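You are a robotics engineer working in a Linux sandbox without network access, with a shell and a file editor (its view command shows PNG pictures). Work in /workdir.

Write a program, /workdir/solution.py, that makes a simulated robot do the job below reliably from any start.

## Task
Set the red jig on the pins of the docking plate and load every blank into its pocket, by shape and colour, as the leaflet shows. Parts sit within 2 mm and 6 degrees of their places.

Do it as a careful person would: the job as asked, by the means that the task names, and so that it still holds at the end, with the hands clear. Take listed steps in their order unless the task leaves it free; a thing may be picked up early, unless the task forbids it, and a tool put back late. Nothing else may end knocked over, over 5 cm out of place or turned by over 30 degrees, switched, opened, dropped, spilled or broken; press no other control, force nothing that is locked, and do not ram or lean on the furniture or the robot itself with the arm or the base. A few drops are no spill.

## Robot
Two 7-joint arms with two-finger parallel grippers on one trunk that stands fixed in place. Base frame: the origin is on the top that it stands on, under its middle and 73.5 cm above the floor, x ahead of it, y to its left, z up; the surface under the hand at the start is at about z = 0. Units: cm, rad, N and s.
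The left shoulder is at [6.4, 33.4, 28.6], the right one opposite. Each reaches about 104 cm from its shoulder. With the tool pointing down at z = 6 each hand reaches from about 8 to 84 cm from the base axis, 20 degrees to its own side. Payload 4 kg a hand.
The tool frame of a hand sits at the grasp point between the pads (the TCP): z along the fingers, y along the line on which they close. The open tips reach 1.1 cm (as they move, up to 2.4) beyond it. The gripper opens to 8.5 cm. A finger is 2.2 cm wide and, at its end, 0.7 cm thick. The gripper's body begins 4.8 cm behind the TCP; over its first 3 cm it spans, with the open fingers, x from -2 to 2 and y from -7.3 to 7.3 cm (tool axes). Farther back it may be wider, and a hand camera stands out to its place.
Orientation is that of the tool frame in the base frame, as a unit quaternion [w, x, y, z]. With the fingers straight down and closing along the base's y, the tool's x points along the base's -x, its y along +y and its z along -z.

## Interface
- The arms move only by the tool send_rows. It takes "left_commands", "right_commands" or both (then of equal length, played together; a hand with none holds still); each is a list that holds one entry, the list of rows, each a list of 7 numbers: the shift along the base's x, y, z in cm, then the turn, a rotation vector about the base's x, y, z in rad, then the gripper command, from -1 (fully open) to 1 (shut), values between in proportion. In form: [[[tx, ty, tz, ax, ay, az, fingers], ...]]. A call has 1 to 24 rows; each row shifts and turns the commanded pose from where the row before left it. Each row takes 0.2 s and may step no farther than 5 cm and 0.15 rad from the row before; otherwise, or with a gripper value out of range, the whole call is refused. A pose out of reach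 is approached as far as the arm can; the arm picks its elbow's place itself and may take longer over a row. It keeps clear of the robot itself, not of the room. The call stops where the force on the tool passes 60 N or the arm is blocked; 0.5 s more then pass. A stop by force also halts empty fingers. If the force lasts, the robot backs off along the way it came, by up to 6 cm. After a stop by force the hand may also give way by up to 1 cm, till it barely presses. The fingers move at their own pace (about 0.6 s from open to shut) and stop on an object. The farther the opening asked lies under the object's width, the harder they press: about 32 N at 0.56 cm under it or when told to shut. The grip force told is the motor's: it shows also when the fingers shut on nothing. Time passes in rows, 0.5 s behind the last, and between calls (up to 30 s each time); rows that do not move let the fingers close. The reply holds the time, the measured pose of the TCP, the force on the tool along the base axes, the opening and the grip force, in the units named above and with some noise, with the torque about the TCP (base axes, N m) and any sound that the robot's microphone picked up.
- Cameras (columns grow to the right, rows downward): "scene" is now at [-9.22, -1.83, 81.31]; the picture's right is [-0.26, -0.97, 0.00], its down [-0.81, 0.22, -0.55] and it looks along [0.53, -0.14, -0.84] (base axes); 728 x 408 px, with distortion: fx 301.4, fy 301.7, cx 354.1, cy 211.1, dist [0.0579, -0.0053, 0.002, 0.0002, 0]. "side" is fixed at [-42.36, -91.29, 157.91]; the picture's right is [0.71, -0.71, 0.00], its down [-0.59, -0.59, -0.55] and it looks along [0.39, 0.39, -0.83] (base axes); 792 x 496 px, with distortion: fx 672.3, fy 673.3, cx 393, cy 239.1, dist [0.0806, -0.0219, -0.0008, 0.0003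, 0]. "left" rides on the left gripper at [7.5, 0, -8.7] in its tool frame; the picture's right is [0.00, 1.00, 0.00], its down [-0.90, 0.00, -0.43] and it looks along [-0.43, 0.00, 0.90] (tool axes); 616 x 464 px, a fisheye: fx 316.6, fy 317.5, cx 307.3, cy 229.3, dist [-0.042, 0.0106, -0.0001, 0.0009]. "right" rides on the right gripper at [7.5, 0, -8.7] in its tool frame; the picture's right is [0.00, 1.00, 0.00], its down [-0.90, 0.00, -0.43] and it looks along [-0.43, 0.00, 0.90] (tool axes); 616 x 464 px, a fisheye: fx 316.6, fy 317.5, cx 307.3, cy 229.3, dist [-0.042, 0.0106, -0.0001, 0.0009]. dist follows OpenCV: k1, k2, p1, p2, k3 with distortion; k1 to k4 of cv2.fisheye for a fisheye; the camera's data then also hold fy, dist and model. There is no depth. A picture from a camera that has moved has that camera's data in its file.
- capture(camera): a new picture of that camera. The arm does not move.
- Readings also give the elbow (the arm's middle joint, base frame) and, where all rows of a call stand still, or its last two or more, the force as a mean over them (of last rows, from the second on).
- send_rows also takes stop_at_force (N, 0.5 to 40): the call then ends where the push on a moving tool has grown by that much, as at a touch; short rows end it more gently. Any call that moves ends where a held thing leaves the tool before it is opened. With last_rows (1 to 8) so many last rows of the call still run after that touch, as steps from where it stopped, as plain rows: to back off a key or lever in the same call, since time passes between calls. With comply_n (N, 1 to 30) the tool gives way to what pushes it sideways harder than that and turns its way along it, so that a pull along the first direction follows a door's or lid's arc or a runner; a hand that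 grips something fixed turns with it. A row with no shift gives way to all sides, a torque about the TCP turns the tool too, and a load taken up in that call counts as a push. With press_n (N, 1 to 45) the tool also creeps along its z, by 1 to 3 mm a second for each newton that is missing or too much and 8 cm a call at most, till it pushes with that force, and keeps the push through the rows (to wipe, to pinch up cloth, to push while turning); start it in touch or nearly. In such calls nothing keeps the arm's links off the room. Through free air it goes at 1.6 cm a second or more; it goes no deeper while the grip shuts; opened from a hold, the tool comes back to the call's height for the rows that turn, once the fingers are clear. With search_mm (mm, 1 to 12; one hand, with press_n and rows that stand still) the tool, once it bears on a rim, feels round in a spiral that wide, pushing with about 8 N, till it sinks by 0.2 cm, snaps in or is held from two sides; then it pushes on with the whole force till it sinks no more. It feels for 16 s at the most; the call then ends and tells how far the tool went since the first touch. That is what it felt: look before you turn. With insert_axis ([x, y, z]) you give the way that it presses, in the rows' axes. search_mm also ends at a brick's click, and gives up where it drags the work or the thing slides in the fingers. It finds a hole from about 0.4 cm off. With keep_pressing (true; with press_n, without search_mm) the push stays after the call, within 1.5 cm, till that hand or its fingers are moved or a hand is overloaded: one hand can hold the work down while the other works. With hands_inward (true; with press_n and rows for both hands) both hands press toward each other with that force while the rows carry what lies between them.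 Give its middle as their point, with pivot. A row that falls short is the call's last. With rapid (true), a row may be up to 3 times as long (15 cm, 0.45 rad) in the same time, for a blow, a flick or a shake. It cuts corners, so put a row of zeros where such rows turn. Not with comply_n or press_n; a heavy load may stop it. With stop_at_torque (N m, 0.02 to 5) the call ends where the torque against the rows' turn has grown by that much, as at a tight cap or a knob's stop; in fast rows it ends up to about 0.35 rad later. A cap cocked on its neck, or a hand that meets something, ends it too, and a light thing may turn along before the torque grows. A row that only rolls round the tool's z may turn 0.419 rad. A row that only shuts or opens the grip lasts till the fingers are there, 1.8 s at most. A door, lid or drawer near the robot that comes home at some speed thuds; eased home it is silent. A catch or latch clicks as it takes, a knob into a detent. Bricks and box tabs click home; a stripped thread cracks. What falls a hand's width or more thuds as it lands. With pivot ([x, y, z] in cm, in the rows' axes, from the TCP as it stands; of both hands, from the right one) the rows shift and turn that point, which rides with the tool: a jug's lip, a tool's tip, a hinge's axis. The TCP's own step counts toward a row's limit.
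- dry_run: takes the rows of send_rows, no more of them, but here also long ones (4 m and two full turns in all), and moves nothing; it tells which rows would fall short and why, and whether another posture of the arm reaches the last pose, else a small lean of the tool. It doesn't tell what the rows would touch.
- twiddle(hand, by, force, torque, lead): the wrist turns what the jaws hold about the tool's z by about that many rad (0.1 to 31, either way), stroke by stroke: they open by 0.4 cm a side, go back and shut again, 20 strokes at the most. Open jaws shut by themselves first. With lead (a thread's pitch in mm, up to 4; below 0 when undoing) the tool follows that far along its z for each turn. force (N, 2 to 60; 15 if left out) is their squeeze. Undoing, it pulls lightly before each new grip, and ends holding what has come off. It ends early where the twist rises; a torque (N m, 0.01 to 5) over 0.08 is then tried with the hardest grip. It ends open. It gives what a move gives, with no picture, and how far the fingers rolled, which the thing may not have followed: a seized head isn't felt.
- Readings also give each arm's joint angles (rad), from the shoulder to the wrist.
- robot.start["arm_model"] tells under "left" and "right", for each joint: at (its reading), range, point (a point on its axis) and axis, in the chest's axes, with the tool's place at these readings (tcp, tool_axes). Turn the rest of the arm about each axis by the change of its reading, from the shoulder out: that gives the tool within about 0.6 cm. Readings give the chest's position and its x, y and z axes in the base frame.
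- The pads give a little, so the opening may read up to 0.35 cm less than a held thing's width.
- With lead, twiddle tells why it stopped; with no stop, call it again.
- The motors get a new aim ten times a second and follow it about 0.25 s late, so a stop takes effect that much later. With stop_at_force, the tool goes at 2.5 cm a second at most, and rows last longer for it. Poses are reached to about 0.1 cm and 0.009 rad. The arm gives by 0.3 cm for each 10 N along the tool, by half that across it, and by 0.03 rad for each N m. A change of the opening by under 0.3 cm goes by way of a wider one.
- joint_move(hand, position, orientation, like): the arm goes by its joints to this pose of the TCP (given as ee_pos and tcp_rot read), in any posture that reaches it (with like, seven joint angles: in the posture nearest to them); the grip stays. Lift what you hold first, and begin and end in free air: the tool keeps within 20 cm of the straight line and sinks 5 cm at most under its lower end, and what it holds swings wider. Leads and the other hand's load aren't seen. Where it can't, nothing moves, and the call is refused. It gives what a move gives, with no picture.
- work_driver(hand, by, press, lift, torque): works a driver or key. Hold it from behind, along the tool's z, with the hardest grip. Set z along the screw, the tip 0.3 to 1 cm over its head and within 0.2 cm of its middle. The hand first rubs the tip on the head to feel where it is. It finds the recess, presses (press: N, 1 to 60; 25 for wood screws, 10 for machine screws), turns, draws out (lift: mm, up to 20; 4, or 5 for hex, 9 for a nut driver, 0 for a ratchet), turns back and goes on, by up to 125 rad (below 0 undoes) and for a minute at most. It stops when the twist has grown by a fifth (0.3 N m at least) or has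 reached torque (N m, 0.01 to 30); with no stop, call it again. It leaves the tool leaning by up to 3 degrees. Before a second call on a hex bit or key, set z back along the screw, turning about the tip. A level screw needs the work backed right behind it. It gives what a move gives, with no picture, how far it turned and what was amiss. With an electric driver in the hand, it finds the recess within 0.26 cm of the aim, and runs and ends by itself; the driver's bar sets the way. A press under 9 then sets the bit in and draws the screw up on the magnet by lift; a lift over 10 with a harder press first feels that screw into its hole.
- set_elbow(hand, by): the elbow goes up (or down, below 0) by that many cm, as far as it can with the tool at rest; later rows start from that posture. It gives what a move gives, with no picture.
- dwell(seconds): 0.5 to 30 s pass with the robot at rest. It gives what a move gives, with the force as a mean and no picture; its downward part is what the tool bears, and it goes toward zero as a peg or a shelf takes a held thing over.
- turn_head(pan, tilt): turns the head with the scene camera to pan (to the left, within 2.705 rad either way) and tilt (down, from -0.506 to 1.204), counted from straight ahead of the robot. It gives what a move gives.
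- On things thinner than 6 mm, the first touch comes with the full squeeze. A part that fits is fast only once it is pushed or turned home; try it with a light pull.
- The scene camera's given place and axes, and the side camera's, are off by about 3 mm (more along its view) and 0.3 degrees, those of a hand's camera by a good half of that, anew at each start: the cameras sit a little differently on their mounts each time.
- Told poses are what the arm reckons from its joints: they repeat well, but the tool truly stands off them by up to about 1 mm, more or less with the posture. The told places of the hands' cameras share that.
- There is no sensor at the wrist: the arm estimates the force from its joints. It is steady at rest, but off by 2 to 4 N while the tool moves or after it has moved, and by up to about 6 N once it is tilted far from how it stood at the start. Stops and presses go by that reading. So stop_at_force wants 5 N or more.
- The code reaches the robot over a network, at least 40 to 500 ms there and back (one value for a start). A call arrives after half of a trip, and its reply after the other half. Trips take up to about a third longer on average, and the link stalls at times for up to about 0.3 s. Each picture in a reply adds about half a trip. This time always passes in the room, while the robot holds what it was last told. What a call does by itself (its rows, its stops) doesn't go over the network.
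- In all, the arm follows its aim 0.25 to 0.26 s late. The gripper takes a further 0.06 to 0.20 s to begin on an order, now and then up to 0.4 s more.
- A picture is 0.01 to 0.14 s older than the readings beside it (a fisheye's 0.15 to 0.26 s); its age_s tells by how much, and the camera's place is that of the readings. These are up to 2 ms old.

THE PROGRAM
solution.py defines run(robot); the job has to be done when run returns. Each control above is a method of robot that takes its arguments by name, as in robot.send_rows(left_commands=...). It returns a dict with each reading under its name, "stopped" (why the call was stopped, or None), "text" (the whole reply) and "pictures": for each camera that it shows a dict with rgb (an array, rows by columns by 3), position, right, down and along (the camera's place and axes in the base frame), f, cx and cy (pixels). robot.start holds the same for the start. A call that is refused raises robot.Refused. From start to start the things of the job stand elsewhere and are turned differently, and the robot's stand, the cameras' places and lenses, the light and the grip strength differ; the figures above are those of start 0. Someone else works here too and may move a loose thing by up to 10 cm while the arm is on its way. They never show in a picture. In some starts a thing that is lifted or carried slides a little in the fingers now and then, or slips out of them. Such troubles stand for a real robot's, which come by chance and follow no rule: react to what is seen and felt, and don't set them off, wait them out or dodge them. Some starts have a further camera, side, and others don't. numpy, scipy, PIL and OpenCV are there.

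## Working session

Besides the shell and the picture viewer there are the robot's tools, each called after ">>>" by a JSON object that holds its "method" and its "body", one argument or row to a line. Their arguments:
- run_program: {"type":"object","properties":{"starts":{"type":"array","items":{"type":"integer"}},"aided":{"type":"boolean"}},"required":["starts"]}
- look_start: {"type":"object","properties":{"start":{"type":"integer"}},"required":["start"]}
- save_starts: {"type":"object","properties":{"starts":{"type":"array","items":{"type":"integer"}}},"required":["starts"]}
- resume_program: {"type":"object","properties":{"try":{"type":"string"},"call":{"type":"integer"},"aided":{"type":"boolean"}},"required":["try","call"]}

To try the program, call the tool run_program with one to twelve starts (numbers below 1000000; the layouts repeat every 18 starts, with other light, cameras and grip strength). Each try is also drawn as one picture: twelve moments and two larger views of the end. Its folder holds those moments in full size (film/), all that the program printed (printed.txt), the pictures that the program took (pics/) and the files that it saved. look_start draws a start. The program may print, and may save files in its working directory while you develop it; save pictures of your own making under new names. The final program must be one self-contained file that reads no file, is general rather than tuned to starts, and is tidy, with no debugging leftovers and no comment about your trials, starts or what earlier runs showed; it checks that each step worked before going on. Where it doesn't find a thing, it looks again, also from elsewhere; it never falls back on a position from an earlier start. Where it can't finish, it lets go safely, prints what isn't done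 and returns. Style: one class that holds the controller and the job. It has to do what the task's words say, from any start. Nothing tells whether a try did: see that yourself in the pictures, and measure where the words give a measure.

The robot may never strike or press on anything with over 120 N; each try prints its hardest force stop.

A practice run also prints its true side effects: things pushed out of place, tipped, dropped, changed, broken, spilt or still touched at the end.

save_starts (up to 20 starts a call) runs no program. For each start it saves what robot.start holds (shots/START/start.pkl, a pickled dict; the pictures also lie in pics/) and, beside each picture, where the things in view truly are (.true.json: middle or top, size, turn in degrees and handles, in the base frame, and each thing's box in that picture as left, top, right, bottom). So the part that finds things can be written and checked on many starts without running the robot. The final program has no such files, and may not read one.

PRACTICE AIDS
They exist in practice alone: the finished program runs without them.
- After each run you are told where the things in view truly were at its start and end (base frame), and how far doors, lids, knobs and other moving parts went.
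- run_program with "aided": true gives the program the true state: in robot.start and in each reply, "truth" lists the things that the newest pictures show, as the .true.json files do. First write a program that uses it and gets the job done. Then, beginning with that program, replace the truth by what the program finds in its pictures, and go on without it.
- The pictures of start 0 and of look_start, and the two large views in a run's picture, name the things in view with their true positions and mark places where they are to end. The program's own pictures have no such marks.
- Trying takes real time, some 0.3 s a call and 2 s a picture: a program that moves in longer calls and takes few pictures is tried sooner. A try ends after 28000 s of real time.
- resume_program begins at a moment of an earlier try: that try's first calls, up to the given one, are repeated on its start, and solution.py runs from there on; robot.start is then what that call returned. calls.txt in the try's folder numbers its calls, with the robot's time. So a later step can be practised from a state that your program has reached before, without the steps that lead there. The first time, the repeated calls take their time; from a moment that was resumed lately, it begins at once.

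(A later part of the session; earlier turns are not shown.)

```bash
cd /workdir && cat src/c_vision.py src/d_blanks.py
```

```text
# ---------------------------------------------------------------- pictures

def make_view(picture):
    left, _, right = np.linalg.svd(np.array([picture["right"], picture["down"], picture["along"]]))
    rgb = np.asarray(picture["rgb"], np.float32)
    view = SimpleNamespace(
        rgb=rgb, place=np.array(picture["position"], float), axes=left @ right,
        focus=np.array([picture["f"], picture.get("fy", picture["f"])]),
        centre=np.array([picture["cx"], picture["cy"]]), dist=picture.get("dist", np.zeros(5)),
        fisheye=picture.get("model") == "fisheye", free=np.zeros(rgb.shape[:2], np.uint8))
    view.free[3:-3, 3:-3] = 1
    if view.fisheye:
        rows, columns = np.indices(view.free.shape)
        view.free[np.hypot(columns - view.centre[0], rows - view.centre[1]) > 0.99 * view.focus[0]] = 0
    return view


def changed(view, **fields):
    return SimpleNamespace(**{**vars(view), **fields})


def remounted(view, mount):
    """The view of a camera that is shifted and turned a little on its mount."""
    return changed(view, place=view.place + mount[:3] @ view.axes,
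                   axes=Rotation.from_rotvec(mount[3:]).as_matrix().T @ view.axes)


def project(view, points):
    local = (np.asarray(points) - view.place) @ view.axes.T
    k = view.dist
    if view.fisheye:
        radius = np.hypot(local[..., 0], local[..., 1]) + 1e-9
        angle = np.arctan2(radius, local[..., 2])
        bent = angle * np.polyval([k[3], k[2], k[1], k[0], 1], np.minimum(angle, 1.5) ** 2)
        return local[..., :2] * (bent / radius)[..., None] * view.focus + view.centre
    depth = np.maximum(local[..., 2], 1e-3)
    x, y = local[..., 0] / depth, local[..., 1] / depth
    square = x * x + y * y
    bend = np.polyval([k[4], k[1], k[0], 1], np.minimum(square, 4))
    return np.stack([x * bend + 2 * k[2] * x * y + k[3] * (square + 2 * x * x),
                     y * bend + 2 * k[3] * x * y + k[2] * (square + 2 * y * y)], -1) * view.focus + view.centre


def sample(image, pixels, how=cv2.INTER_LINEAR):
    grid = np.clip(pixels, -9, 9999).astype(np.float32)
    values = cv2.remap(image, grid.reshape(grid.shape[0], -1, 2), None, how)
    return values.reshape(grid.shape[:-1] + image.shape[2:])


def in_sight(view, points):
    return sample(view.free, project(view, points), cv2.INTER_NEAREST) > 0


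def without(view, bodies, margin=2):
    """The view with what convex bodies hide masked out."""
    hidden = np.zeros_like(view.free)
    for body in bodies:
        hull = cv2.convexHull(np.clip(project(view, body), -2000, 2000).round().astype(np.int32))
        cv2.fillConvexPoly(hidden, hull, 1)
    hidden = cv2.dilate(hidden, np.ones((2 * margin + 1, 2 * margin + 1), np.uint8))
    return changed(view, free=view.free * (1 - hidden))


def level_grid(centre, half, step):
    count = int(np.ceil(half / step))
    x, y = np.meshgrid(*2 * [np.arange(-count, count + 1) * step])
    return np.stack([x, y, 0 * x], axis=-1) + centre[:3]


def redness(rgb):
    return (rgb[..., 0] - np.maximum(rgb[..., 1], rgb[..., 2])) / (rgb[..., 0] + 20)


def edge_maps(view, grid, bins):
    """How sharp an edge crosses each point of a level grid (0 to 1), for each way it may face."""
    pixels = project(view, grid)
    free = sample(view.free, pixels, cv2.INTER_NEAREST)
    patch = cv2.GaussianBlur(sample(view.rgb, pixels), (0, 0), 0.7)
    dy, dx = np.gradient(patch, axis=(0, 1))
    xx, xy, yy = (dx * dx).sum(axis=2), (dx * dy).sum(axis=2), (dy * dy).sum(axis=2)
    maps = np.empty((bins,) + free.shape, np.float32)
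    for index in range(bins):
        cos, sin = float(np.cos(index * PI / bins)), float(np.sin(index * PI / bins))
        square = np.maximum(cos * cos * xx + 2 * cos * sin * xy + sin * sin * yy, 0)
        across, along = np.sqrt(square), np.sqrt(np.maximum(xx + yy - square, 0))
        shift = np.array([round(3 * sin), round(3 * cos)])
        beside = np.minimum(np.roll(across, shift, (0, 1)), np.roll(across, -shift, (0, 1)))
        sharp = np.maximum(across - 0.7 * beside - 1.2 * along, 0)
        maps[index] = free * sharp / (sharp + 5)
    return maps


def facing_edges(view, edges, pose, grow=0.0):
    """Points and normals of a thing's edges in the base frame, and which of them the camera sees."""
    axes = axes_of(pose)
    normals = edges[:, 3:5] @ axes[:, :2].T
    points = edges[:, :3] @ axes.T + pose[:3] + grow * normals * (edges[:, 2:3] >= 0)
    towards = view.place - points
    facing = (towards * normals).sum(axis=1) / np.linalg.norm(towards, axis=1)
    return points, normals, edges[:, 5] * (facing - 0.12) >= 0


def search_edges(view, maps, centre, step, edges, yaws, reach):
    """The pose near a centre at which a thing's edges lie best on the edge maps, and its score."""
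    bins, middle = len(maps), maps.shape[1] // 2
    span = np.broadcast_to(np.round(np.asarray(reach) / step).astype(int), 2)
    windows = np.lib.stride_tricks.sliding_window_view(maps, 2 * span[::-1] + 1, axis=(1, 2))
    best = (-1.0, None)
    for yaw in yaws:
        points, normals, seen = facing_edges(view, edges, pose_of(*centre[:3], yaw))
        rays = points[seen] - view.place
        flat = view.place + rays * (centre[2] - view.place[2]) / rays[:, 2:]
        cells = np.round((flat - centre[:3])[:, :2] / step).astype(int) + middle - span
        cells = np.clip(cells, 0, np.array(windows.shape[2:0:-1]) - 1)
        ways = np.round(np.arctan2(normals[seen, 1], normals[seen, 0]) * bins / PI).astype(int) % bins
        scores = windows[ways, cells[:, 1], cells[:, 0]].mean(axis=0)
        row, column = np.unravel_index(scores.argmax(), scores.shape)
        if scores[row, column] > best[0]:
            x, y = centre[:2] + (np.array([column, row]) - span) * step
            best = (float(scores[row, column]), pose_of(x, y, centre[2], yaw))
    return best


def edge_offsets(view, pixels, normals, reach, into_red):
    """How far along its normal the nearest clear edge lies from each pixel, and its weight."""
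    steps = np.arange(-reach - 1, reach + 1.01, 0.25)
    line = pixels[:, None] + steps[:, None] * normals[:, None]
    beside = normals[:, None, ::-1] * [-1, 1]
    profile = sum(sample(view.rgb, line + side * beside, cv2.INTER_CUBIC) for side in (-1, 0, 1)) / 3
    slope = (profile[:, 6:] - profile[:, :-6]) / 1.5
    slope = slope[..., 0] - slope[..., 1] if into_red else np.linalg.norm(slope, axis=2)
    steps = steps[4:-4]
    before, here, after = slope[:, :-2], slope[:, 1:-1], slope[:, 2:]
    peaks = np.where((here >= before) & (here > after), here, 0)
    chosen = np.arange(len(pixels)), (peaks / (1 + (steps / reach) ** 2)).argmax(axis=1)
    bend = np.minimum(before[chosen] - 2 * here[chosen] + after[chosen], -1e-6)
    offsets = steps[chosen[1]] + 0.25 * np.clip((before[chosen] - after[chosen]) / (2 * bend), -0.5, 0.5)
    strength = np.maximum(peaks[chosen] - 2, 0)
    return offsets, strength / (strength + 6)


def fit_edges(views, edges, pose, freedom, reaches, into_red=False, mount_freedom=0.0):
    """Refine a pose, and the camera's mount, till the thing's edges lie on those in the views.

    The freedoms are the expected errors of the first guess; the outline may also look a little
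    too large or small. The result holds the pose, the mount's correction, and the count and the
    share of the visible edge points that were met.
    """
    spread = np.concatenate([freedom, [0.04], np.broadcast_to(mount_freedom, 6)])
    loose = np.flatnonzero(spread)
    first = np.concatenate([pose, np.zeros(7)])
    state = first.copy()

    def pixels_at(view, values, slide=0.0):
        points, normals, _ = facing_edges(view, edges, values[:6], values[6])
        return project(remounted(view, values[7:]), points + slide * np.cross([0, 0, 1], normals))

    for reach in reaches:
        slopes, offsets, weights = [], [], []
        for view in views:
            pixels = pixels_at(view, state)
            normals = (pixels_at(view, state, 0.01) - pixels)[:, ::-1] * [-1, 1]
            normals /= np.linalg.norm(normals, axis=1, keepdims=True) + 1e-12
            seen = facing_edges(view, edges, state[:6])[2] & (sample(view.free, pixels, cv2.INTER_NEAREST) > 0)
            if seen.any():
                found = edge_offsets(view, pixels[seen], normals[seen], reach, into_red)
                offsets.append(found[0])
                weights.append(found[1])
                moved = [pixels_at(view, state + 1e-4 * np.eye(13)[index]) for index in loose]
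                slopes.append(((np.array(moved) - pixels) * normals).sum(axis=2).T[seen] / 1e-4)
        if not slopes:
            return SimpleNamespace(pose=first[:6], mount=first[7:], count=0, share=0.0)
        slopes, offsets, weights = np.vstack(slopes), np.concatenate(offsets), np.concatenate(weights)
        change, prior = np.zeros(len(loose)), spread[loose] ** -2.0
        for _ in range(6):
            robust = weights / (1 + ((offsets - slopes @ change) / max(0.7, reach / 2)) ** 2) ** 2
            change = np.linalg.solve(slopes.T @ (slopes * robust[:, None]) + np.diag(prior),
                                     slopes.T @ (robust * offsets) + prior * (first - state)[loose])
        state[loose] += change
    met = (np.abs(offsets - slopes @ change) < 0.9) & (weights > 0.25)
    return SimpleNamespace(pose=state[:6], mount=state[7:], count=int(met.sum()), share=float(met.mean()))


def spot_plate(view, centre, reach):
    """The docking plate's rough pose within reach of a centre, and how well it matches."""
    centre = np.array([*centre[:2], PLATE_HEIGHT])
    maps = edge_maps(view, level_grid(centre, reach + 19, 0.3), 12)
    maps = np.array([cv2.dilate(layer, np.ones((2, 2), np.uint8)) for layer in maps])
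    return search_edges(view, maps, centre, 0.3, outline(PLATE, 1.0), np.radians(np.arange(-134, -45, 2)), reach)


def spot_jig(view, centre, reach):
    """The jig's rough pose within reach of a centre, and how well it matches."""
    step = float(np.clip(np.linalg.norm(view.place - centre[:3]) / view.focus[0], 0.2, 0.3))
    maps = edge_maps(view, level_grid(centre, reach + 17, step), 12)
    maps = np.array([cv2.dilate(layer, np.ones((2, 2), np.uint8)) for layer in maps])
    return search_edges(view, maps, centre, step, jig_edges(0.8), np.radians(np.arange(0, 360, 2)), reach)


def spot_leaflet(view, plate):
    """The leaflet's pose behind the plate, by its red pictures and white margins, and the match."""
    red = [(x + dx, y + dy) for x, y in SHEET_PICTURES for dx in (-2.8, 0, 2.8) for dy in (-2, 0, 2)]
    white = [(x, y) for x in (-20, -10, 0, 10, 20) for y in (1, 3, 6, 9, 12, 16, 19, 22)]
    white += [(x, y) for x in (-15, -5, 5, 15) for y in (0.8, 14.2)]
    around = [(x, -1.2) for x in range(-20, 21, 4)] + [(x, y) for x in (-22.2, 22.2) for y in (1, 4, 7)]
    points = sheet_points(*np.array(red + white + around, float).T)
    tint = np.minimum(redness(view.rgb) - np.median(redness(view.rgb)), 0.25) / 0.25
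    light = view.rgb.min(axis=2) / 255
    best = (-1.0, placed([(0, 22)], plate)[0].tolist()[:2] + [plate[3]])
    for half, step, turns in ((24, 1.0, np.arange(-20, 21, 4)), (1.5, 0.25, np.arange(-3, 3.1, 0.5))):
        x, y, yaw = best[1]
        shifts = level_grid(np.array([x, y, 0]), half, step).reshape(-1, 1, 3)
        for turn in yaw + np.radians(turns):
            pixels = project(view, placed(points, pose_of(0, 0, 0, turn)) + shifts)
            tints, lights = sample(tint, pixels), sample(light, pixels)
            sheet = slice(len(red), len(red) + len(white))
            scores = (tints[:, :len(red)].mean(axis=1) - np.abs(tints[:, sheet]).mean(axis=1)
                      + lights[:, sheet].mean(axis=1) - lights[:, sheet.stop:].mean(axis=1))
            if scores.max() > best[0]:
                best = (float(scores.max()), [*shifts[scores.argmax(), 0, :2], turn])
    return best[0], pose_of(*best[1][:2], 0, best[1][2])


def blank_spots(view, height):
    """Places on a level at which edges close round something of a blank's size, best first."""
    above = view.place[2] - height
    step = float(np.clip(1.3 * above / view.focus[0], 0.12, 0.25))
    grid = level_grid(np.array([*view.place[:2], height]), min(1.7 * above + 3, 90), step)
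    seen = np.argwhere(in_sight(view, grid[::8, ::8])) * 8
    if not len(seen):
        return []
    grid = grid[seen[:, 0].min():seen[:, 0].max() + 1, seen[:, 1].min():seen[:, 1].max() + 1]
    maps, votes = edge_maps(view, grid, 8), []
    size = int(np.ceil(2.3 / step))
    for index in range(16):
        way = np.array([np.cos(index * PI / 8), np.sin(index * PI / 8)])
        kernel = np.zeros((2 * size + 1, 2 * size + 1), np.uint8)
        for radius, aside in product(np.arange(1.2, 2.05, step / 2), np.arange(-0.4, 0.41, step / 2)):
            column, row = np.round((radius * way + aside * way[::-1] * [-1, 1]) / step).astype(int) + size
            kernel[row, column] = 1
        votes.append(cv2.dilate(maps[index % 8], kernel, borderValue=0))
    votes = cv2.GaussianBlur(np.mean(votes, axis=0), (0, 0), 0.25 / step)
    peaks = (votes == cv2.dilate(votes, np.ones((2 * size + 1, 2 * size + 1), np.uint8))) & (votes > 0.25)
    return list(grid[peaks][np.argsort(-votes[peaks])])


def blank_colours(view, polygon, pose):
    """What a blank's top, its whole body and the ground round it look like."""
    inside = np.vstack([outline(polygon, 0.3)[:, :2] * share for share in (0.2, 0.5, 0.8)])
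    points, _, seen = facing_edges(view, outline(polygon, 0.2, -0.6, -0.05, side=1), pose)
    top = sample(view.rgb, project(view, placed(inside, pose)))
    body = np.vstack([top, sample(view.rgb, project(view, np.vstack([points[seen], pose[:3]])))])
    ring = pose[:3] + np.column_stack([regular(32, 3.0), np.full(32, -0.8)])
    ground = sample(view.rgb, project(view, ring[in_sight(view, ring) | (np.arange(32) == 0)]))
    return top, body, ground


def colour_doubts(top, body, ground, on_table=True):
    """For each kind of blank, how much the colours speak against it (0 to 1)."""
    def doubt(value, sure, never):
        return float(np.clip((value - sure) / (never - sure), 0, 1))

    tinted = np.ptp(ground, axis=1) > 0.25 * (ground.max(axis=1) + 20)
    clutter = doubt(tinted.mean(), 0.25, 0.55) * on_table
    ground = np.median(ground, axis=0)
    cast = np.clip((ground + 15) / (ground.mean() + 15), 0.85, 1.15)
    top, body = (top + 15) / cast, (body + 15) / cast
    warmth = np.log(body[:, :2].mean(axis=1) / body[:, 2])
    warm, cold = np.percentile(warmth, 85), -np.percentile(warmth, 15)
    light = np.log(np.median(top.mean(axis=1)) / (ground.mean() + 15))
    dark = np.log(np.percentile(body.mean(axis=1), 8) / (ground.mean() + 15))
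    middle = np.median(top, axis=0)
    red = max(doubt(np.log(middle[0] / middle[1]), 0.45, 0.7), clutter)
    return {
        "white": max(doubt(abs(np.median(warmth)), 0.12, 0.3), doubt(light, 0.05, -0.3), red),
        "blue": max(doubt(cold, 0.3, 0.1), red),
        "yellow": max(doubt(warm, 0.4, 0.12), red),
        "gold": max(doubt(warm, 0.4, 0.12), red),
        "black": max(doubt(max(warm, cold), 0.2, 0.4), doubt(dark, -0.5, -0.1), red),
        "beech": max(doubt(warm, 0.2, 0.05), doubt(np.median(warmth), 0.55, 0.85), doubt(light, -0.2, -0.7), red),
    }


def colour_doubt(views, kind, pose):
    """How much the colours in several views speak against a blank of this kind at a pose, on any ground."""
    colours = [blank_colours(view, SHAPES[kind].outline, pose) for view in views]
    return np.median([colour_doubts(*seen, on_table=False)[kind] for seen in colours])


def pixel_size(view, point):
    """How much of a level face at a point one pixel covers."""
    return np.linalg.norm(view.place - point) ** 1.5 / (view.place[2] - point[2]) ** 0.5 / view.focus[0]


def turns_of(shape):
    return np.arange(0, 2 * PI / shape.repeats - 1e-6, PI / 30 if shape is not ROUND else PI)


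def identify_blank(view, spot, reach=0.7):
    """The blank that best explains the picture at a spot: its kind, pose and score."""
    pixel = pixel_size(view, spot)
    step = float(np.clip(pixel, 0.05, 0.2))
    maps = edge_maps(view, level_grid(spot, reach + 5, step), 18)
    matches = []
    for shape in (NAME, HEXAGON, ROUND, SHIELD):
        edges = blank_edges(shape.outline)
        score, pose = search_edges(view, maps, spot, step, edges, turns_of(shape), reach)
        fit = fit_edges([view], edges, pose, [0.2, 0.2, 0, 0.1 * (shape is not ROUND), 0, 0], (2, 1.5))
        doubts = colour_doubts(*blank_colours(view, shape.outline, fit.pose))
        matches += [SimpleNamespace(kind=kind, pose=fit.pose, pixel=pixel, match=score, share=fit.share, doubt=doubts[kind],
                                    score=(score + fit.share) / 2 - 0.5 * doubts[kind])
                    for kind in BLANKS if BLANKS[kind] is shape]
    best = max(matches, key=lambda match: match.score)
    best.matches = matches
    return best


def trace_blank(views, kind, near):
    """A blank of a known kind near a place, at any height and lean, from several views; or None."""
    shape, best = SHAPES[kind], None
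    freedom = [0.3, 0.3, 0.3, 0.1 * (shape is not ROUND), 0.2, 0.2]
    for height in RESTING_HEIGHTS:
        centre = np.array([*near[:2], height])
        maps = np.mean([edge_maps(view, level_grid(centre, 13, 0.12), 12) for view in views], axis=0)
        maps = np.array([cv2.dilate(layer, np.ones((3, 3), np.uint8)) for layer in maps])
        pose = search_edges(views[0], maps, centre, 0.12, outline(shape.outline, 0.3), turns_of(shape), 9)[1]
        fit = fit_edges(views, blank_edges(shape.outline), pose, freedom, (8, 6, 4, 3, 2))
        score = fit.share * min(fit.count / 80, 1) - 0.5 * colour_doubt(views, kind, fit.pose)
        if score > (best.score if best else 0.4):
            best = SimpleNamespace(kind=kind, pose=resting(fit.pose, RESTING_HEIGHTS, 0.25), score=score, pixel=0.0)
    return best
```

```bash
cd /workdir && sed -n 1,350p src/e_job.py
```

```text
# ---------------------------------------------------------------- the controller and the job

class JigLoader:
    """Finds the things on the bench, docks the jig and loads it; one hand works at a time."""

    def __init__(self, robot):
        self.robot, self.readings = robot, robot.start
        self.hand = "right"
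        self.openings = {hand: FULL_OPENING for hand in SHOULDERS}
        self.scatter = np.zeros(6)  # the part of the last move's miss that the next move won't repeat
        self.setbacks = {hand: 0.0 for hand in SHOULDERS}  # added cost for a hand whose plans have failed
        self.mounts = {}  # each hand camera's correction, once it is measured
        self.plate = self.leaflet = None
        self.jig, self.docked = None, False
        self.loose, self.seated = [], {}  # the known blanks: lying about, and by pocket
        self.load = None  # the plan for what the hand holds
        self.astray = None  # a thing that has left the hand and has to be found again
        self.surveys = 0

    # ---- moving

    def pose(self):
        w, *xyz = self.readings[self.hand + "_tcp_rot"]
        axes = Rotation.from_quat([*xyz, w]).as_matrix() * [-1, 1, -1]
        return pose_from(np.array(self.readings[self.hand + "_ee_pos"]) - TIP * axes[:, 2], axes)

    def width(self):
        return self.readings[self.hand + "_grip_width"]

    def from_here(self, path):
        poses = np.array([self.pose() - self.scatter, *path])
        poses[:, 3] = np.unwrap(poses[:, 3])
        return poses

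    def send(self, rows, **options):
        """Play rows; tells whether they ran to their end. Raises if the load has left the fingers."""
        for first in range(0, len(rows), 24):
            self.readings = self.robot.send_rows(**{self.hand + "_commands": [rows[first:first + 24]]}, **options)
            if self.load and abs(self.width() - self.load.width) > 0.5:
                self.astray = SimpleNamespace(kind=self.load.kind, pose=self.load_pose())
                self.load = None
                raise RuntimeError(f"the {self.astray.kind} piece slipped out of the fingers")
            if self.readings["stopped"]:
                return False
        return True

    def rest(self, count=1):
        return count * [[0.0] * 6 + [1 - 2 * self.openings[self.hand] / FULL_OPENING]]

    def move(self, *path, stride, rest=0, **options):
        """Lead the hand through poses, pausing at each corner; tells whether it got to the end."""
        poses, rows = self.from_here(path), []
        for leg in zip(poses, poses[1:]):
            if not rows or np.abs(leg[1] - leg[0]).max() > 0.01:
                rows += self.rest(len(rows) > 0) + rows_along(between(leg, stride, 0.14), self.openings[self.hand])
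        arrived = self.send(rows + self.rest(rest), **options)
        miss = (self.pose() - poses[-1])[:3]
        self.scatter[:3] = 0.6 * miss * (arrived and np.linalg.norm(miss) < 0.2)
        return arrived

    def follow(self, path):
        """Go along a path through free air and come to rest."""
        stride = 4.0 if not self.load else 2.0 if self.load.kind == "jig" else 3.0
        if not self.move(*path, stride=stride, rest=2):
            raise RuntimeError(f"the {self.hand} hand was stopped on its way: {self.readings['stopped']}")

    def rise(self, height):
        self.move(raised(self.pose(), height), stride=1.5, rest=2)

    def set_fingers(self, opening):
        self.openings[self.hand] = opening
        self.send(self.rest(2))

    def in_reach(self, path):
        rows = rows_along(between(self.from_here(path), 40, 1.6), self.openings[self.hand])
        try:
            return "fall short" not in self.robot.dry_run(**{self.hand + "_commands": [rows]})["text"]
        except self.robot.Refused:
            return False

    def raise_elbow(self):
        """Bring the elbow back to the top, which the plans count on, where it has drifted aside."""
        top = SHOULDERS[self.hand][2] + UPPER_ARM * np.cos(arm_state(self.hand, self.pose()).lean)
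        if self.readings[self.hand + "_elbow"][2] < top - 1.5:
            self.readings = self.robot.set_elbow(hand=self.hand, by=30)

    def unwind(self):
        """In free air, take out the twist that the shoulder has gathered."""
        first, second, third, fourth, _, sixth, last = self.readings[self.hand + "_joint angles"]
        free = self.pose()[2] > 18 and sheet_gap(self.leaflet, self.pose()[:3]) > 10
        if free and (abs(third) > 0.6 or second < 0):
            self.readings = self.robot.joint_move(
                hand=self.hand, position=self.readings[self.hand + "_ee_pos"],
                orientation=self.readings[self.hand + "_tcp_rot"],
                like=[first - third, max(second, 0.3), 0.0, fourth, 0.0, sixth, last])

    # ---- planning

    def fixtures(self):
        """What stands fixed: the table, the plate and its pins, the wall, the neighbours and the robot's stand."""
        solids = [solid(rectangle(300, 300), pose_of(0, 0, 0), floor=True), solid(PLATE, self.plate, floor=True),
                  solid(rectangle(150, 20), combined(self.plate, pose_of(0, BENCH_BACK + 20, 99)))]
        solids += [solid(regular(6, 1.1), combined(self.plate, pose_of(x, 0, PIN_HEIGHT))) for x in PINS]
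        solids += [solid(rectangle(20, 99), combined(self.plate, pose_of(side * (BENCH_SIDE + 25), 0, 20)))
                   for side in (-1, 1)]
        return solids + [solid(polygon, pose_of(*top), depth) for polygon, top, depth in STAND]

    def solids(self, ignored=None):
        """All that a hand has to keep off."""
        solids = self.fixtures()
        if self.jig and self.jig is not ignored:
            solids += [solid(JIG.outline, self.jig.pose, floor=True),
                       solid(HANDLE, raised(self.jig.pose, HANDLE_HEIGHT))]
        return solids + [solid(SHAPES[blank.kind].outline, blank.pose)
                         for blank in [*self.loose, *self.seated.values()] if blank is not ignored]

    def gaps(self, points, solids):
        """How far, up to 1 cm, each set of points keeps from the leaflet and from each solid."""
        gaps = [sheet_gap(self.leaflet, points) - 0.4] + [solid_gap(body, points) for body in solids]
        return np.minimum(np.stack([gap.min(axis=-1) for gap in gaps], axis=-1), 1)

    def crowding(self, poses, points, ignored=None):
        """The cost of how close a hand comes to things at each pose; endless where it would touch."""
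        gaps = self.gaps(placed(points, poses), self.solids(ignored))
        return np.where(gaps.min(axis=-1) < 0.12, np.inf, 8 * (np.maximum(0.8 - gaps, 0) ** 2).sum(axis=-1))

    def routes(self, start, goal, points, need, ignored=None):
        """Paths on which these points of the hand keep clear and the arm in its range, the easiest first."""
        ends, solids = np.array([start, goal]), self.solids(ignored)
        room = np.minimum(self.gaps(placed(points, ends), solids).min(axis=0), need) - 0.03
        least = min(arm_state(self.hand, ends).slack.min(), 0.0) - 0.02

        def passable(poses):
            arm = arm_state(self.hand, poses)
            return (arm.slack.min() >= least and np.abs(np.diff(arm.roll)).max() < 2
                    and all((self.gaps(placed(points, part), solids) >= room).all() for part in (poses[::6], poses)))

        for path in paths_between(start, goal):
            if passable(between(path, 1.5, 0.12)):
                yield list(between(path, 1000, 3.0)[1:])

    def free_routes(self, goal, opening):
        return self.routes(self.pose(), goal, hand_points(opening), 0.95)

    def laden_routes(self, start, goal, plan):
        points = np.vstack([hand_points(plan.width), placed(skin_of(plan.kind), inverse(plan.hold))])
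        return self.routes(start, goal, points, 0.6, plan.thing)

    def place_costs(self, kind, target, ignored):
        """For each grip on a thing, the hand's pose at a target, and for each hand the cost of getting there."""
        holds, widths, _, _ = grips_of(kind)
        places = combined(target, holds)
        costs = self.crowding(places, np.array([hand_points(width, RELEASE_PLAY) for width in widths]), ignored)
        costs += 25 * np.maximum(-holds[:, 5] - 0.45, 0)  # too flat a view to aim by
        return places, {hand: costs + strain(hand, places, raised(places, LIFT)) for hand in SHOULDERS}

    def plans(self, thing, target):
        """Ways to pick a thing up, the cheapest first; those without a place need a new grip on the way."""
        holds, widths, costs, alike = grips_of(thing.kind)
        picks = combined(thing.pose, holds)
        looks = combined(picks, pose_of(0, 0, JIG_STANDOFF if thing.kind == "jig" else STANDOFF))
        places, ends = self.place_costs(thing.kind, target, thing)
        least = min((costs + end).min() for end in ends.values())
        fingers = np.array([hand_points(width, play_for(thing.kind)) for width in widths])
        costs = costs + self.crowding(picks, fingers, thing) + self.crowding(looks, fingers, thing)
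        plans = []
        for hand in SHOULDERS if np.isfinite(least) else ():
            rolls = arm_state(hand, picks).roll
            totals = costs + strain(hand, picks, looks, raised(picks, LIFT)) + self.setbacks[hand]
            totals += 5.0 * (hand != ("left" if thing.kind == "jig" else "right")) + 2.0 * (hand != self.hand)
            ready = self.close_to(looks) * (hand == self.hand)
            if hand == self.hand:
                totals += 0.3 * np.abs(rolls - arm_state(hand, self.pose()).roll) - ready
            turns = np.abs(rolls[:, None] - arm_state(hand, places).roll)
            direct = np.where(alike, (totals - 1.5 * ready)[:, None] + ends[hand] + 0.3 * turns - least, np.inf)
            choices = [(direct[i, j], i, j) for i in np.argsort(direct.min(axis=1))[:10]
                       for j in np.argsort(direct[i])[:2]]
            choices += [(totals[i] + 6, i, None) for i in np.argsort(totals)[:10] if thing.kind != "jig"]
            plans += [SimpleNamespace(cost=cost, hand=hand, thing=thing, kind=thing.kind, width=widths[i],
                                      look=looks[i], pick=picks[i], hold=holds[i if j is None else j],
                                      place=None if j is None else places[j])
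                      for cost, i, j in choices if np.isfinite(cost)]
        return sorted(plans, key=lambda plan: plan.cost)

    def close_to(self, poses):
        """Whether the hand is all but at each of these poses."""
        offsets = poses - self.pose()
        return (np.linalg.norm(offsets[..., :3], axis=-1) < 2) & (np.abs(wrap(offsets[..., 3:])).max(axis=-1) < 0.25)

    def routed(self, plan):
        """Give a plan its paths; tells whether the arm can go all of its way."""
        plan.approach = next(self.free_routes(plan.look, plan.width + play_for(plan.kind)), None)
        plan.carry = [raised(plan.pick, LIFT)]
        if plan.approach is None:
            return False
        if plan.place is None:
            return self.in_reach([*plan.approach, plan.pick, *plan.carry])
        onward = next(self.laden_routes(plan.carry[0], raised(plan.place, LIFT), plan), None)
        plan.carry += onward or []
        return onward is not None and self.in_reach([*plan.approach, plan.pick, *plan.carry, plan.place])

    def choose(self, things, target):
        """The easiest plan for one of these things that an arm can follow, or None."""
        plans = sorted((plan for thing in things for plan in self.plans(thing, target)), key=lambda plan: plan.cost)
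        for hand in dict.fromkeys(plan.hand for plan in plans):
            self.use(hand)
            for prepare in (self.raise_elbow, self.park):
                prepare()
                for plan in [plan for plan in plans if plan.hand == hand][:30]:
                    if self.routed(plan):
                        return plan
            self.setbacks[hand] += 10
        return None

    def travel(self, goals):
        """Take the empty hand to the first of these poses that it can get to; tells whether it could."""
        self.raise_elbow()
        for goal in goals:
            for path in islice(self.free_routes(goal, self.openings[self.hand]), 2):
                if self.in_reach(path):
                    self.follow(path)
                    return True
        return False

    def views_of(self, hand, point, distance, yaw):
        """Hand poses from which its camera looks at a point, the best first."""
        aims = np.array([pose_of(*point, yaw + turn, 0, tilt) for turn in np.arange(-PI, PI, PI / 8) for tilt in TILTS])
        poses = combined(aims, pose_of(0, 0, distance))
        costs = np.abs(aims[:, 3] - yaw) + tilt_cost(aims[:, 5]) + strain(hand, poses)
        costs += self.crowding(poses, hand_points(self.openings[hand], 2.0))
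        return [poses[index] for index in np.argsort(costs)[:8] if np.isfinite(costs[index])]

    def look_at(self, point, distance, yaw=None):
        """A picture of a point from about that far beyond the fingertips."""
        if not self.travel(self.views_of(self.hand, point, distance, self.pose()[3] if yaw is None else yaw)):
            raise RuntimeError(f"the {self.hand} hand can't get a view of {np.round(point)}")
        return self.capture()

    def look_round(self, point, distances):
        """Pictures of a point from several sides."""
        x, y = SHOULDERS[self.hand][:2] - point[:2]
        turns = np.linspace(-1.8, 1.8, len(distances)) * (1 if wrap(self.pose()[3] - np.arctan2(y, x)) < 0 else -1)
        return [self.look_at(point, distance, np.arctan2(y, x) + turn) for turn, distance in zip(turns, distances)]

    def park(self):
        """Take the hand up and aside, out of the other one's way and the scene camera's sight."""
        side = np.sign(SHOULDERS[self.hand][1])
        spot = np.array([46, side * max(side * self.plate[1] + 42, 48), 8])
        for _ in range(2):
            if side * (spot[1] - self.pose()[1]) > 6 or self.pose()[2] < 20:
                self.travel(self.views_of(self.hand, spot, 20, self.pose()[3]))
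            self.unwind()

    def use(self, hand):
        """Change to this hand, with its camera calibrated."""
        if hand != self.hand:
            self.park()
            self.hand = hand
        if hand not in self.mounts:
            self.calibrate()

    # ---- looking

    def capture(self):
        """A view from the working hand's camera, with its fingers masked out."""
        view = make_view(self.robot.capture(camera=self.hand)["pictures"][self.hand])
        sections = finger_sections(self.width())
        parts = [placed(np.vstack(pair) * [1, side, 1], self.pose())
                 for pair in zip(sections, sections[1:]) for side in (1, -1)]
        return without(remounted(view, self.mounts.get(self.hand, np.zeros(6))), parts, 5)

    def scene(self):
        return make_view(self.robot.capture(camera="scene")["pictures"]["scene"])

    def on_bench(self, points):
        x, y, _ = np.moveaxis(seen_from(self.plate, points), -1, 0)
        return (np.abs(x) < BENCH_SIDE) & (-BENCH_FRONT < y) & (y < BENCH_BACK)

    def in_the_open(self, view, spot):
        """Whether a spot lies on the bare bench, with no fixture between it and the camera."""
        return (self.on_bench(spot) and polygon_gap(PLATE, seen_from(self.plate, spot)) > 0.5
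                and self.gaps(np.linspace(spot, view.place, 40), self.fixtures()).min() > -0.2)

    def leaflet_corners(self):
        corners = rectangle(SHEET_HALF_WIDTH, SHEET_LENGTH / 2) + [0, SHEET_LENGTH / 2]
        return placed(sheet_points(*corners.T), self.leaflet)

    def find_fixtures(self):
        """Find the plate and the leaflet with the scene camera, clearing its sight and turning it if need be."""
        view = make_view(self.robot.start["pictures"]["scene"])
        for pan, tilt in ((0.0, 0.95), (-0.4, 0.95), (0.4, 0.95), (0.0, 0.8), (0.0, 1.1)):
            plate_score, plate = spot_plate(view, (38, 0), 35)
            plate = fit_edges([view], outline(PLATE, 0.5), plate, [1, 1, 0, 0.1, 0, 0], (3, 2, 2)).pose
            leaflet_score, leaflet = spot_leaflet(view, plate)
            if plate_score > 0.55 and leaflet_score > 0.5:
                self.plate, self.leaflet = plate, leaflet
                return view
            for self.hand in SHOULDERS:
                here, aside = self.pose(), 1.7 * SHOULDERS[self.hand][1]
                self.follow([raised(here, max(31 - here[2], 0)), pose_of(44, aside, 31, here[3])])
            self.readings = self.robot.turn_head(pan=pan, tilt=tilt)
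            view = self.scene()
        raise RuntimeError("the docking plate or the leaflet is nowhere in sight")

    def find_jig(self, view):
        """Find the jig among the reddest places on the bench with the scene camera."""
        grid = level_grid(np.array([*self.plate[:2], JIG_HEIGHT]), BENCH_SIDE, 1.0)
        for pan in (0.4, 0.0, -0.4, 0.8, None):
            view = without(view, [self.leaflet_corners()])
            red = np.clip(sample(redness(view.rgb), project(view, grid)), 0, 0.5)
            red = cv2.blur(red * (in_sight(view, grid) & self.on_bench(grid)), (17, 17))
            peaks = (red == cv2.dilate(red, np.ones((21, 21), np.uint8))) & (red > 0.04)
            for centre in grid[peaks][np.argsort(-red[peaks])][:3]:
                score, pose = spot_jig(view, centre, 9)
                if score > 0.35:
                    self.jig = SimpleNamespace(kind="jig", pose=pose)
                    return
            if pan is not None:
                self.park()
                self.readings = self.robot.turn_head(pan=pan, tilt=0.95)
                view = self.scene()
        raise RuntimeError("the jig is nowhere in sight")

    def fit_jig(self, views, pose, freedom, reaches, hidden=(), **options):
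        """Refine the jig's pose on what the handle and the blanks leave in sight of its face."""
        bodies = [body_of("jig", pose), *hidden, *(body_of(blank.kind, blank.pose) for blank in self.seated.values())]
        return fit_edges([without(view, bodies, 4) for view in views], jig_edges(0.4), pose, freedom, reaches,
                         into_red=True, **options)

    def sight_jig(self, view, near):
        """The jig's pose in a hand camera's view, level or not, or None."""
        for height in (near[2], JIG_HEIGHT, JIG_HEIGHT + 0.8, JIG_HEIGHT + 1.8):
            pose = spot_jig(view, np.array([*near[:2], height]), 12)[1]
            fit = self.fit_jig([view], pose, [1, 1, 0.5, 0.1, 0.05, 0.05], (12, 8, 5, 3, 2))
            if fit.share > 0.55 and fit.count > 100:
                return fit.pose
        return None

    def refind_jig(self):
        """Find the jig with the scene camera, when a hand's camera has missed it."""
        self.park()
        self.find_jig(self.scene())

    def calibrate(self):
        """Measure how the hand's camera sits on its mount, from three views of the jig."""
        for _ in range(3):
            views = self.look_round(self.jig.pose[:3], (16, 8, 12))
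            pose = self.sight_jig(views[-1], self.jig.pose)
```

```bash
cd /workdir && sed -n 351,700p src/e_job.py
```

```text
            if pose is None:
                self.refind_jig()
                continue
            self.jig.pose = pose
            fit = self.fit_jig(views, resting(pose, (JIG_HEIGHT, JIG_HEIGHT + PLATE_HEIGHT), 0.6),
                               [0.5, 0.5, 0, 0.03, 0, 0], (12, 8, 5, 3, 2, 2),
                               mount_freedom=np.repeat([0.25, 0.006], 3))
            if fit.share > 0.7:
                self.jig.pose, self.mounts[self.hand] = fit.pose, fit.mount
                return
        raise RuntimeError(f"the {self.hand} camera's views of the jig don't agree")

    def measure_plate(self):
        """Measure the plate from two sides, and move the leaflet by what the scene camera was off."""
        for distance in (15, 20, 12):
            views = self.look_round(self.plate[:3], (distance, distance))
            fit = fit_edges(views, outline(PLATE, 0.3), spot_plate(views[0], self.plate, 4)[1],
                            [0.5, 0.5, 0, 0.05, 0, 0], (4, 3, 2, 2))
            if fit.share > 0.5:
                self.leaflet = combined(fit.pose, combined(inverse(self.plate), self.leaflet))
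                self.plate = fit.pose
                return
        raise RuntimeError("the plate's edges can't be made out")

    def note_blanks(self, view, expected=()):
        """Bring the list of loose blanks up to date with what a view shows on the table."""
        found = [identify_blank(view, blank.pose[:3]) for blank in expected]
        for spot in blank_spots(view, BLANK_HEIGHT)[:30]:
            pixel = pixel_size(view, spot)
            if pixel < 0.25 and self.in_the_open(view, spot):
                better = [blank for blank in [*found, *self.loose] if blank.pixel < 1.3 * pixel
                          and blank.score > SURE and np.linalg.norm(blank.pose[:2] - spot[:2]) < 0.8]
                found += better[:1] or [identify_blank(view, spot)]
        kept = sorted((blank for blank in found if blank.score > LIKELY), key=lambda blank: -blank.score)
        for blank in self.loose:
            plain = (pixel_size(view, blank.pose[:3]) < 0.09 and blank.pose[2] < BLANK_HEIGHT + 0.2
                     and in_sight(view, placed(regular(8, 2.2), blank.pose)).all()
                     and self.in_the_open(view, blank.pose[:3]))
            if not plain and all(blank is not other for other in expected):
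                kept.append(blank)
        self.loose = []
        for blank in kept:
            if all(np.linalg.norm(blank.pose[:2] - other.pose[:2]) > 2.2 for other in self.loose):
                self.loose.append(blank)

    def survey(self):
        """Look over the next part of the bench, beginning beside the plate; each round looks from another side."""
        spots = placed(list(product(np.arange(-44, 50, 22), np.arange(-26, 25, 22))), self.plate) * [1, 1, 0]
        spots = [spot for spot in spots
                 if sheet_gap(self.leaflet, spot) > 2 and polygon_gap(PLATE, seen_from(self.plate, spot)) > 0]
        spots.sort(key=lambda spot: np.linalg.norm(seen_from(self.plate, spot)[:2] - (30, -2)))
        rounds, index = divmod(self.surveys, len(spots))
        self.surveys += 1
        for hand in sorted(SHOULDERS, key=lambda hand: abs(SHOULDERS[hand][1] - spots[index][1] + 25)):
            x, y = SHOULDERS[hand][:2] - spots[index][:2]
            goals = self.views_of(hand, spots[index], 19 - 5 * (rounds % 2), np.arctan2(y, x) + 2.1 * rounds)
            if goals:
                self.use(hand)
                if self.travel(goals):
                    self.note_blanks(self.capture())
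                    return

    def observe(self, thing):
        """Look at a thing from just before the grip; gives it as it lies now, or None if it isn't there."""
        view = self.capture()
        if thing.kind == "jig":
            pose = self.sight_jig(view, thing.pose)
            if pose is None:
                return self.refind_jig()
            thing.pose = pose
            return thing
        if thing.pose[2] > BLANK_HEIGHT + 0.2:
            fit = fit_edges([view], blank_edges(SHAPES[thing.kind].outline), thing.pose,
                            [0.2, 0.2, 0, 0.05, 0, 0], (5, 3, 2))
            if fit.share < 0.35:
                self.loose = [blank for blank in self.loose if blank is not thing]
                self.astray = thing
                raise RuntimeError(f"the {thing.kind} blank isn't where it fell")
            thing.pose = fit.pose
            return thing
        self.note_blanks(view, [thing])
        return next((blank for blank in self.loose if blank.kind == thing.kind
                     and np.linalg.norm(blank.pose[:2] - thing.pose[:2]) < 2), None)

    def load_pose(self):
        return combined(self.pose(), inverse(self.load.hold))

    def target_of(self, index):
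        """Where the jig (no index) or a pocket's blank has to be."""
        return raised(self.plate, JIG_HEIGHT) if index is None else pocket_pose(index, self.jig.pose)

    def sits_in_pocket(self, index, views):
        """Whether the views show a blank lying flat and square in its pocket; several also tell its height."""
        kind, target, several = POCKETS[index][0], self.target_of(index), len(views) > 1
        shape, views = SHAPES[kind], [without(view, [body_of("jig", self.jig.pose)]) for view in views]
        freedom = [0.1, 0.1, 0.2 * several, 0.03 * (shape is not ROUND), 0.1 * several, 0.1 * several]
        fit = fit_edges(views, outline(shape.outline, 0.2, side=-several), target, freedom, (4, 3, 2))
        x, y, z = (fit.pose - target)[:3]
        if several and colour_doubt(views, kind, target) > 0.8:
            return False
        return fit.share > 0.5 and np.hypot(x, y) < 0.23 and -0.33 < z < 0.18 and apart(fit.pose, target)[1] < 0.14

    def find_astray(self):
        """Find a thing that has left the hand, wherever and however it lies."""
        kind, near = self.astray.kind, self.astray.pose
        if kind == "jig":
            self.jig.pose = pose_of(*near[:2], JIG_HEIGHT + 1.5, near[3])
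            self.rise(8)
            pose = self.sight_jig(self.look_at(self.jig.pose[:3], 14), self.jig.pose)
            if pose is None:
                self.refind_jig()
            else:
                self.jig.pose = pose
        else:
            self.rise(max(9 - self.pose()[2], 0))
            self.set_fingers(FULL_OPENING)
            views = self.look_round(np.array([*near[:2], 2.0]), (10, 10, 10))
            for index, pocket in enumerate(POCKETS):
                empty = pocket[0] == kind and index not in self.seated
                if empty and apart(self.target_of(index), near)[0] < 8 and self.sits_in_pocket(index, views):
                    self.seated[index] = SimpleNamespace(kind=kind, pose=self.target_of(index))
                    self.astray = None
                    return
            known = [body_of(thing.kind, thing.pose) for thing in [self.jig, *self.seated.values(), *self.loose]]
            blank = trace_blank([without(view, [self.leaflet_corners(), *known]) for view in views], kind, near)
            self.loose += [blank] if blank else []
            for view in views:
                self.note_blanks(view)
        self.astray = None

    # ---- handling

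    def take(self, kind, target):
        """Find a thing of this kind, look at it closely, grip it and lift it."""
        self.setbacks = dict.fromkeys(SHOULDERS, 0.0)
        seen, looks, first_survey = None, 0, self.surveys
        while looks < LOOKS and self.surveys - first_survey < SURVEYS:
            things = [self.jig] if kind == "jig" else [blank for blank in self.loose if blank.kind == kind]
            plan = seen and self.choose([seen], target) or self.choose(things, target)
            if plan is None and kind == "jig":
                break
            if plan is None:
                seen = self.survey()
            elif plan.thing is seen and self.close_to(plan.look):
                return self.grip(plan)
            else:
                self.openings[self.hand] = plan.width + play_for(kind)
                self.follow(plan.approach)
                seen, looks = self.observe(plan.thing), looks + 1
        raise LookupError(f"no {kind} piece that a hand can take was found")

    def grip(self, plan):
        """Grip a thing and carry it along the plan's path."""
        self.openings[self.hand] = plan.width + play_for(plan.kind)
        over = combined(plan.pick, pose_of(0, 0, 2.8 if plan.kind == "jig" else 1.8))
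        gripped = self.move(over, plan.pick, stride=0.5, stop_at_force=10)
        if gripped:
            self.set_fingers(0.0)
            gripped = abs(self.width() - plan.width) < 0.25
        if not gripped:
            self.set_fingers(plan.width + play_for(plan.kind))
            self.move(plan.look, stride=1.5)
            raise RuntimeError(f"the grip on the {plan.kind} piece missed")
        self.loose = [blank for blank in self.loose if blank is not plan.thing]
        miss = combined(inverse(plan.pick), self.pose()) * [1, 0, 1, 0, 0, 1]  # the fingers square up the rest
        self.load = changed(plan, hold=combined(plan.hold, miss))
        self.follow(plan.carry)

    def carry(self, place):
        """Bring the load over a place; tells whether there was a way."""
        for path in islice(self.laden_routes(self.pose(), raised(place, LIFT), self.load), 3):
            if self.in_reach([*path, place]):
                self.follow(path)
                return True
        return False

    def lower(self, place, over):
        """Lower the load straight down from a height till it bears on something; tells how high it stopped."""
        self.move(raised(place, over), raised(place, -0.4), stride=0.3, stop_at_force=8)
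        return self.pose()[2] - place[2]

    def release(self):
        load, self.load = self.load, None
        self.set_fingers(load.width + RELEASE_PLAY)
        back = pose_of(0, 0, STANDOFF + 2 * (load.kind == "jig"))
        self.move(raised(self.pose(), 1.5), combined(self.pose(), back), stride=1.5, rest=2)

    def resting_places(self, target):
        """Poses for the load on the free table; first those from which a new grip brings it to its target easily."""
        load, here = self.load, self.load_pose()
        if load.kind == "jig":
            yield resting(load.thing.pose, (JIG_HEIGHT,), 0.3)
            return
        spots = placed(list(product(np.arange(-40, 50, 3), np.arange(-24, 13, 3))), self.plate) * [1, 1, 0]
        patches = spots[:, None] + level_grid(np.array([0, 0, 0.4]), 3, 1.5).reshape(-1, 3)
        spots = spots[self.gaps(patches, self.solids()).min(axis=1) > 0.95]
        poses = np.array([pose_of(x, y, BLANK_HEIGHT, here[3] + turn)
                          for x, y, _ in spots for turn in np.arange(-PI, PI, PI / 4)])
        places = combined(poses, load.hold)
        costs = 0.1 * np.linalg.norm(poses[:, :2] - here[:2], axis=1) + 0.5 * np.abs(poses[:, 3] - here[3])
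        costs += 0.05 * np.linalg.norm(poses[:, :2] - target[:2], axis=1)
        costs += strain(self.hand, places, raised(places, LIFT))
        best = np.argsort(costs)[:300]
        best = best[np.isfinite(costs[best] + self.crowding(places[best], hand_points(load.width, GRIP_PLAY)))]
        put_off = []
        for pose in poses[best[::3]]:
            plans = self.plans(SimpleNamespace(kind=load.kind, pose=pose), target)
            cost = min((plan.cost for plan in plans if plan.place is not None), default=np.inf)
            if cost < 4.5:
                yield pose
            else:
                put_off.append((cost, pose))
        yield from (pose for _, pose in sorted(put_off, key=lambda pair: pair[0]))

    def set_down(self, target):
        """Put the load on a free spot of the table, to be gripped anew."""
        kind = self.load.kind
        for pose in islice(self.resting_places(target), 20):
            place = combined(pose, self.load.hold)
            if self.carry(place):
                if self.lower(raised(place, -0.5), 1.5) < 1.5 or kind == "jig":
                    self.release()
                    self.loose += [SimpleNamespace(kind=kind, pose=pose, pixel=1.0, score=0.0)] * (kind != "jig")
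                    return
                self.rise(LIFT)
        raise RuntimeError(f"there is no free spot for the {kind} piece")

    def aim(self, index):
        """Look at the load and at where it has to go; gives the hand's pose that seats it."""
        view, load, pose = self.capture(), self.load, self.load_pose()
        if load.kind == "jig":
            fit = self.fit_jig([view], pose, [0.5, 0.5, 0.3, 0.03, 0.02, 0.08], (16, 10, 6, 3, 2, 2))
            if fit.share < 0.5:
                raise RuntimeError("the jig in the hand can't be made out")
            load.hold = combined(inverse(fit.pose), self.pose())
            return combined(self.target_of(None), load.hold)
        jig = self.fit_jig([view], self.jig.pose, [0.1, 0.1, 0.03, 0.003, 0, 0], (4, 2, 2), [body_of(load.kind, pose)])
        shape = SHAPES[load.kind]
        fit = fit_edges([view], blank_edges(shape.outline, 0.1), pose,
                        [0.1, 0.1, 0.04, 0.01 * (shape is not ROUND), 0, 0], (7, 4, 2))
        if fit.share < 0.3 or apart(fit.pose, pose)[0] > 0.4:
            raise RuntimeError(f"the {load.kind} blank has slid in the fingers")
        return combined(pocket_pose(index, jig.pose), combined(inverse(fit.pose), self.pose()))

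    def put(self, index):
        """Push the load home from over its place, feeling for the hole if it stops on the rim."""
        depth = PIN_HEIGHT if index is None else POCKET_DEPTH
        for _ in range(2):
            place = self.aim(index)
            height = self.lower(place, depth + 0.35)
            if 0.25 < height < depth + 0.4:
                self.send(self.rest(2), press_n=10, search_mm=4, insert_axis=[0, 0, -1])
                height = self.pose()[2] - place[2]
            if height < 0.33:
                return self.release()
            self.move(raised(self.pose(), 1.0), raised(place, LIFT), stride=1.0, rest=2)
        raise RuntimeError(f"the {self.load.kind} piece doesn't go home")

    # ---- the job

    def check_placed(self, index):
        """Check by a picture that what was just let go sits in its place."""
        target = self.target_of(index)
        if index is None:
            self.jig.pose = target
            pose = self.sight_jig(self.capture(), target)
            distance, angle = (np.inf, 0) if pose is None else apart(pose, target)
            self.docked = distance < 0.35 and angle < 0.025
            self.astray = None if self.docked else self.jig
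        elif self.sits_in_pocket(index, [self.capture()]):
            self.seated[index] = SimpleNamespace(kind=POCKETS[index][0], pose=target)
        else:
            self.astray = SimpleNamespace(kind=POCKETS[index][0], pose=target)
        if self.astray:
            raise RuntimeError(f"the {self.astray.kind} piece doesn't seem to sit right")

    def done(self, index):
        return self.docked if index is None else index in self.seated

    def bring(self, index):
        """Bring the jig (no index) or a pocket's blank to its place, recovering from what goes wrong."""
        kind = "jig" if index is None else POCKETS[index][0]
        for _ in range(ATTEMPTS):
            try:
                if self.load:
                    self.set_down(self.target_of(index))
                if self.astray:
                    self.find_astray()
                if self.done(index):
                    return
                self.take(kind, self.target_of(index))
                if self.load.place is not None:
                    self.put(index)
                    self.check_placed(index)
            except (RuntimeError, self.robot.Refused) as trouble:
                print(f"Trying again: {trouble}.")
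            except LookupError as trouble:
                print(f"Giving this up for now: {trouble}.")
                return

    def inspect(self):
        """Look at the loaded jig from three sides; what doesn't sit right counts as astray again."""
        self.openings[self.hand] = FULL_OPENING
        views = self.look_round(self.jig.pose[:3], (13, 13, 13))
        for index in list(self.seated):
            if not self.sits_in_pocket(index, views):
                print(f"The {POCKETS[index][0]} blank of pocket {index + 1} doesn't seem to sit right.")
                self.astray = self.seated.pop(index)
                self.find_astray()

    def finish(self):
        """Let go safely, take the hand clear and tell what isn't done."""
        try:
            if self.load:
                self.lower(raised(self.pose(), -8), 8)
                self.release()
            if self.plate is not None:
                self.park()
        except (RuntimeError, self.robot.Refused) as trouble:
            print(f"While taking the hand clear: {trouble}.")
        undone = [] if self.docked else ["the jig isn't on its pins"]
        undone += [f"pocket {index + 1} lacks its {pocket[0]} blank"
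                   for index, pocket in enumerate(POCKETS) if not self.done(index)]
        print("Not done: " + "; ".join(undone) + "." if undone else "The jig is docked and loaded.")

    def run(self):
        try:
            self.find_jig(self.find_fixtures())
            self.use("left")
            self.measure_plate()
            self.bring(None)
            for _ in range(3 if self.docked else 0):
                for index in range(len(POCKETS)):
                    self.bring(index)
                if not self.load:
                    self.inspect()
                if len(self.seated) == len(POCKETS):
                    break
        except (RuntimeError, self.robot.Refused) as trouble:
            print(f"Stopping: {trouble}.")
        finally:
            self.finish()


def run(robot):
    JigLoader(robot).run()
```

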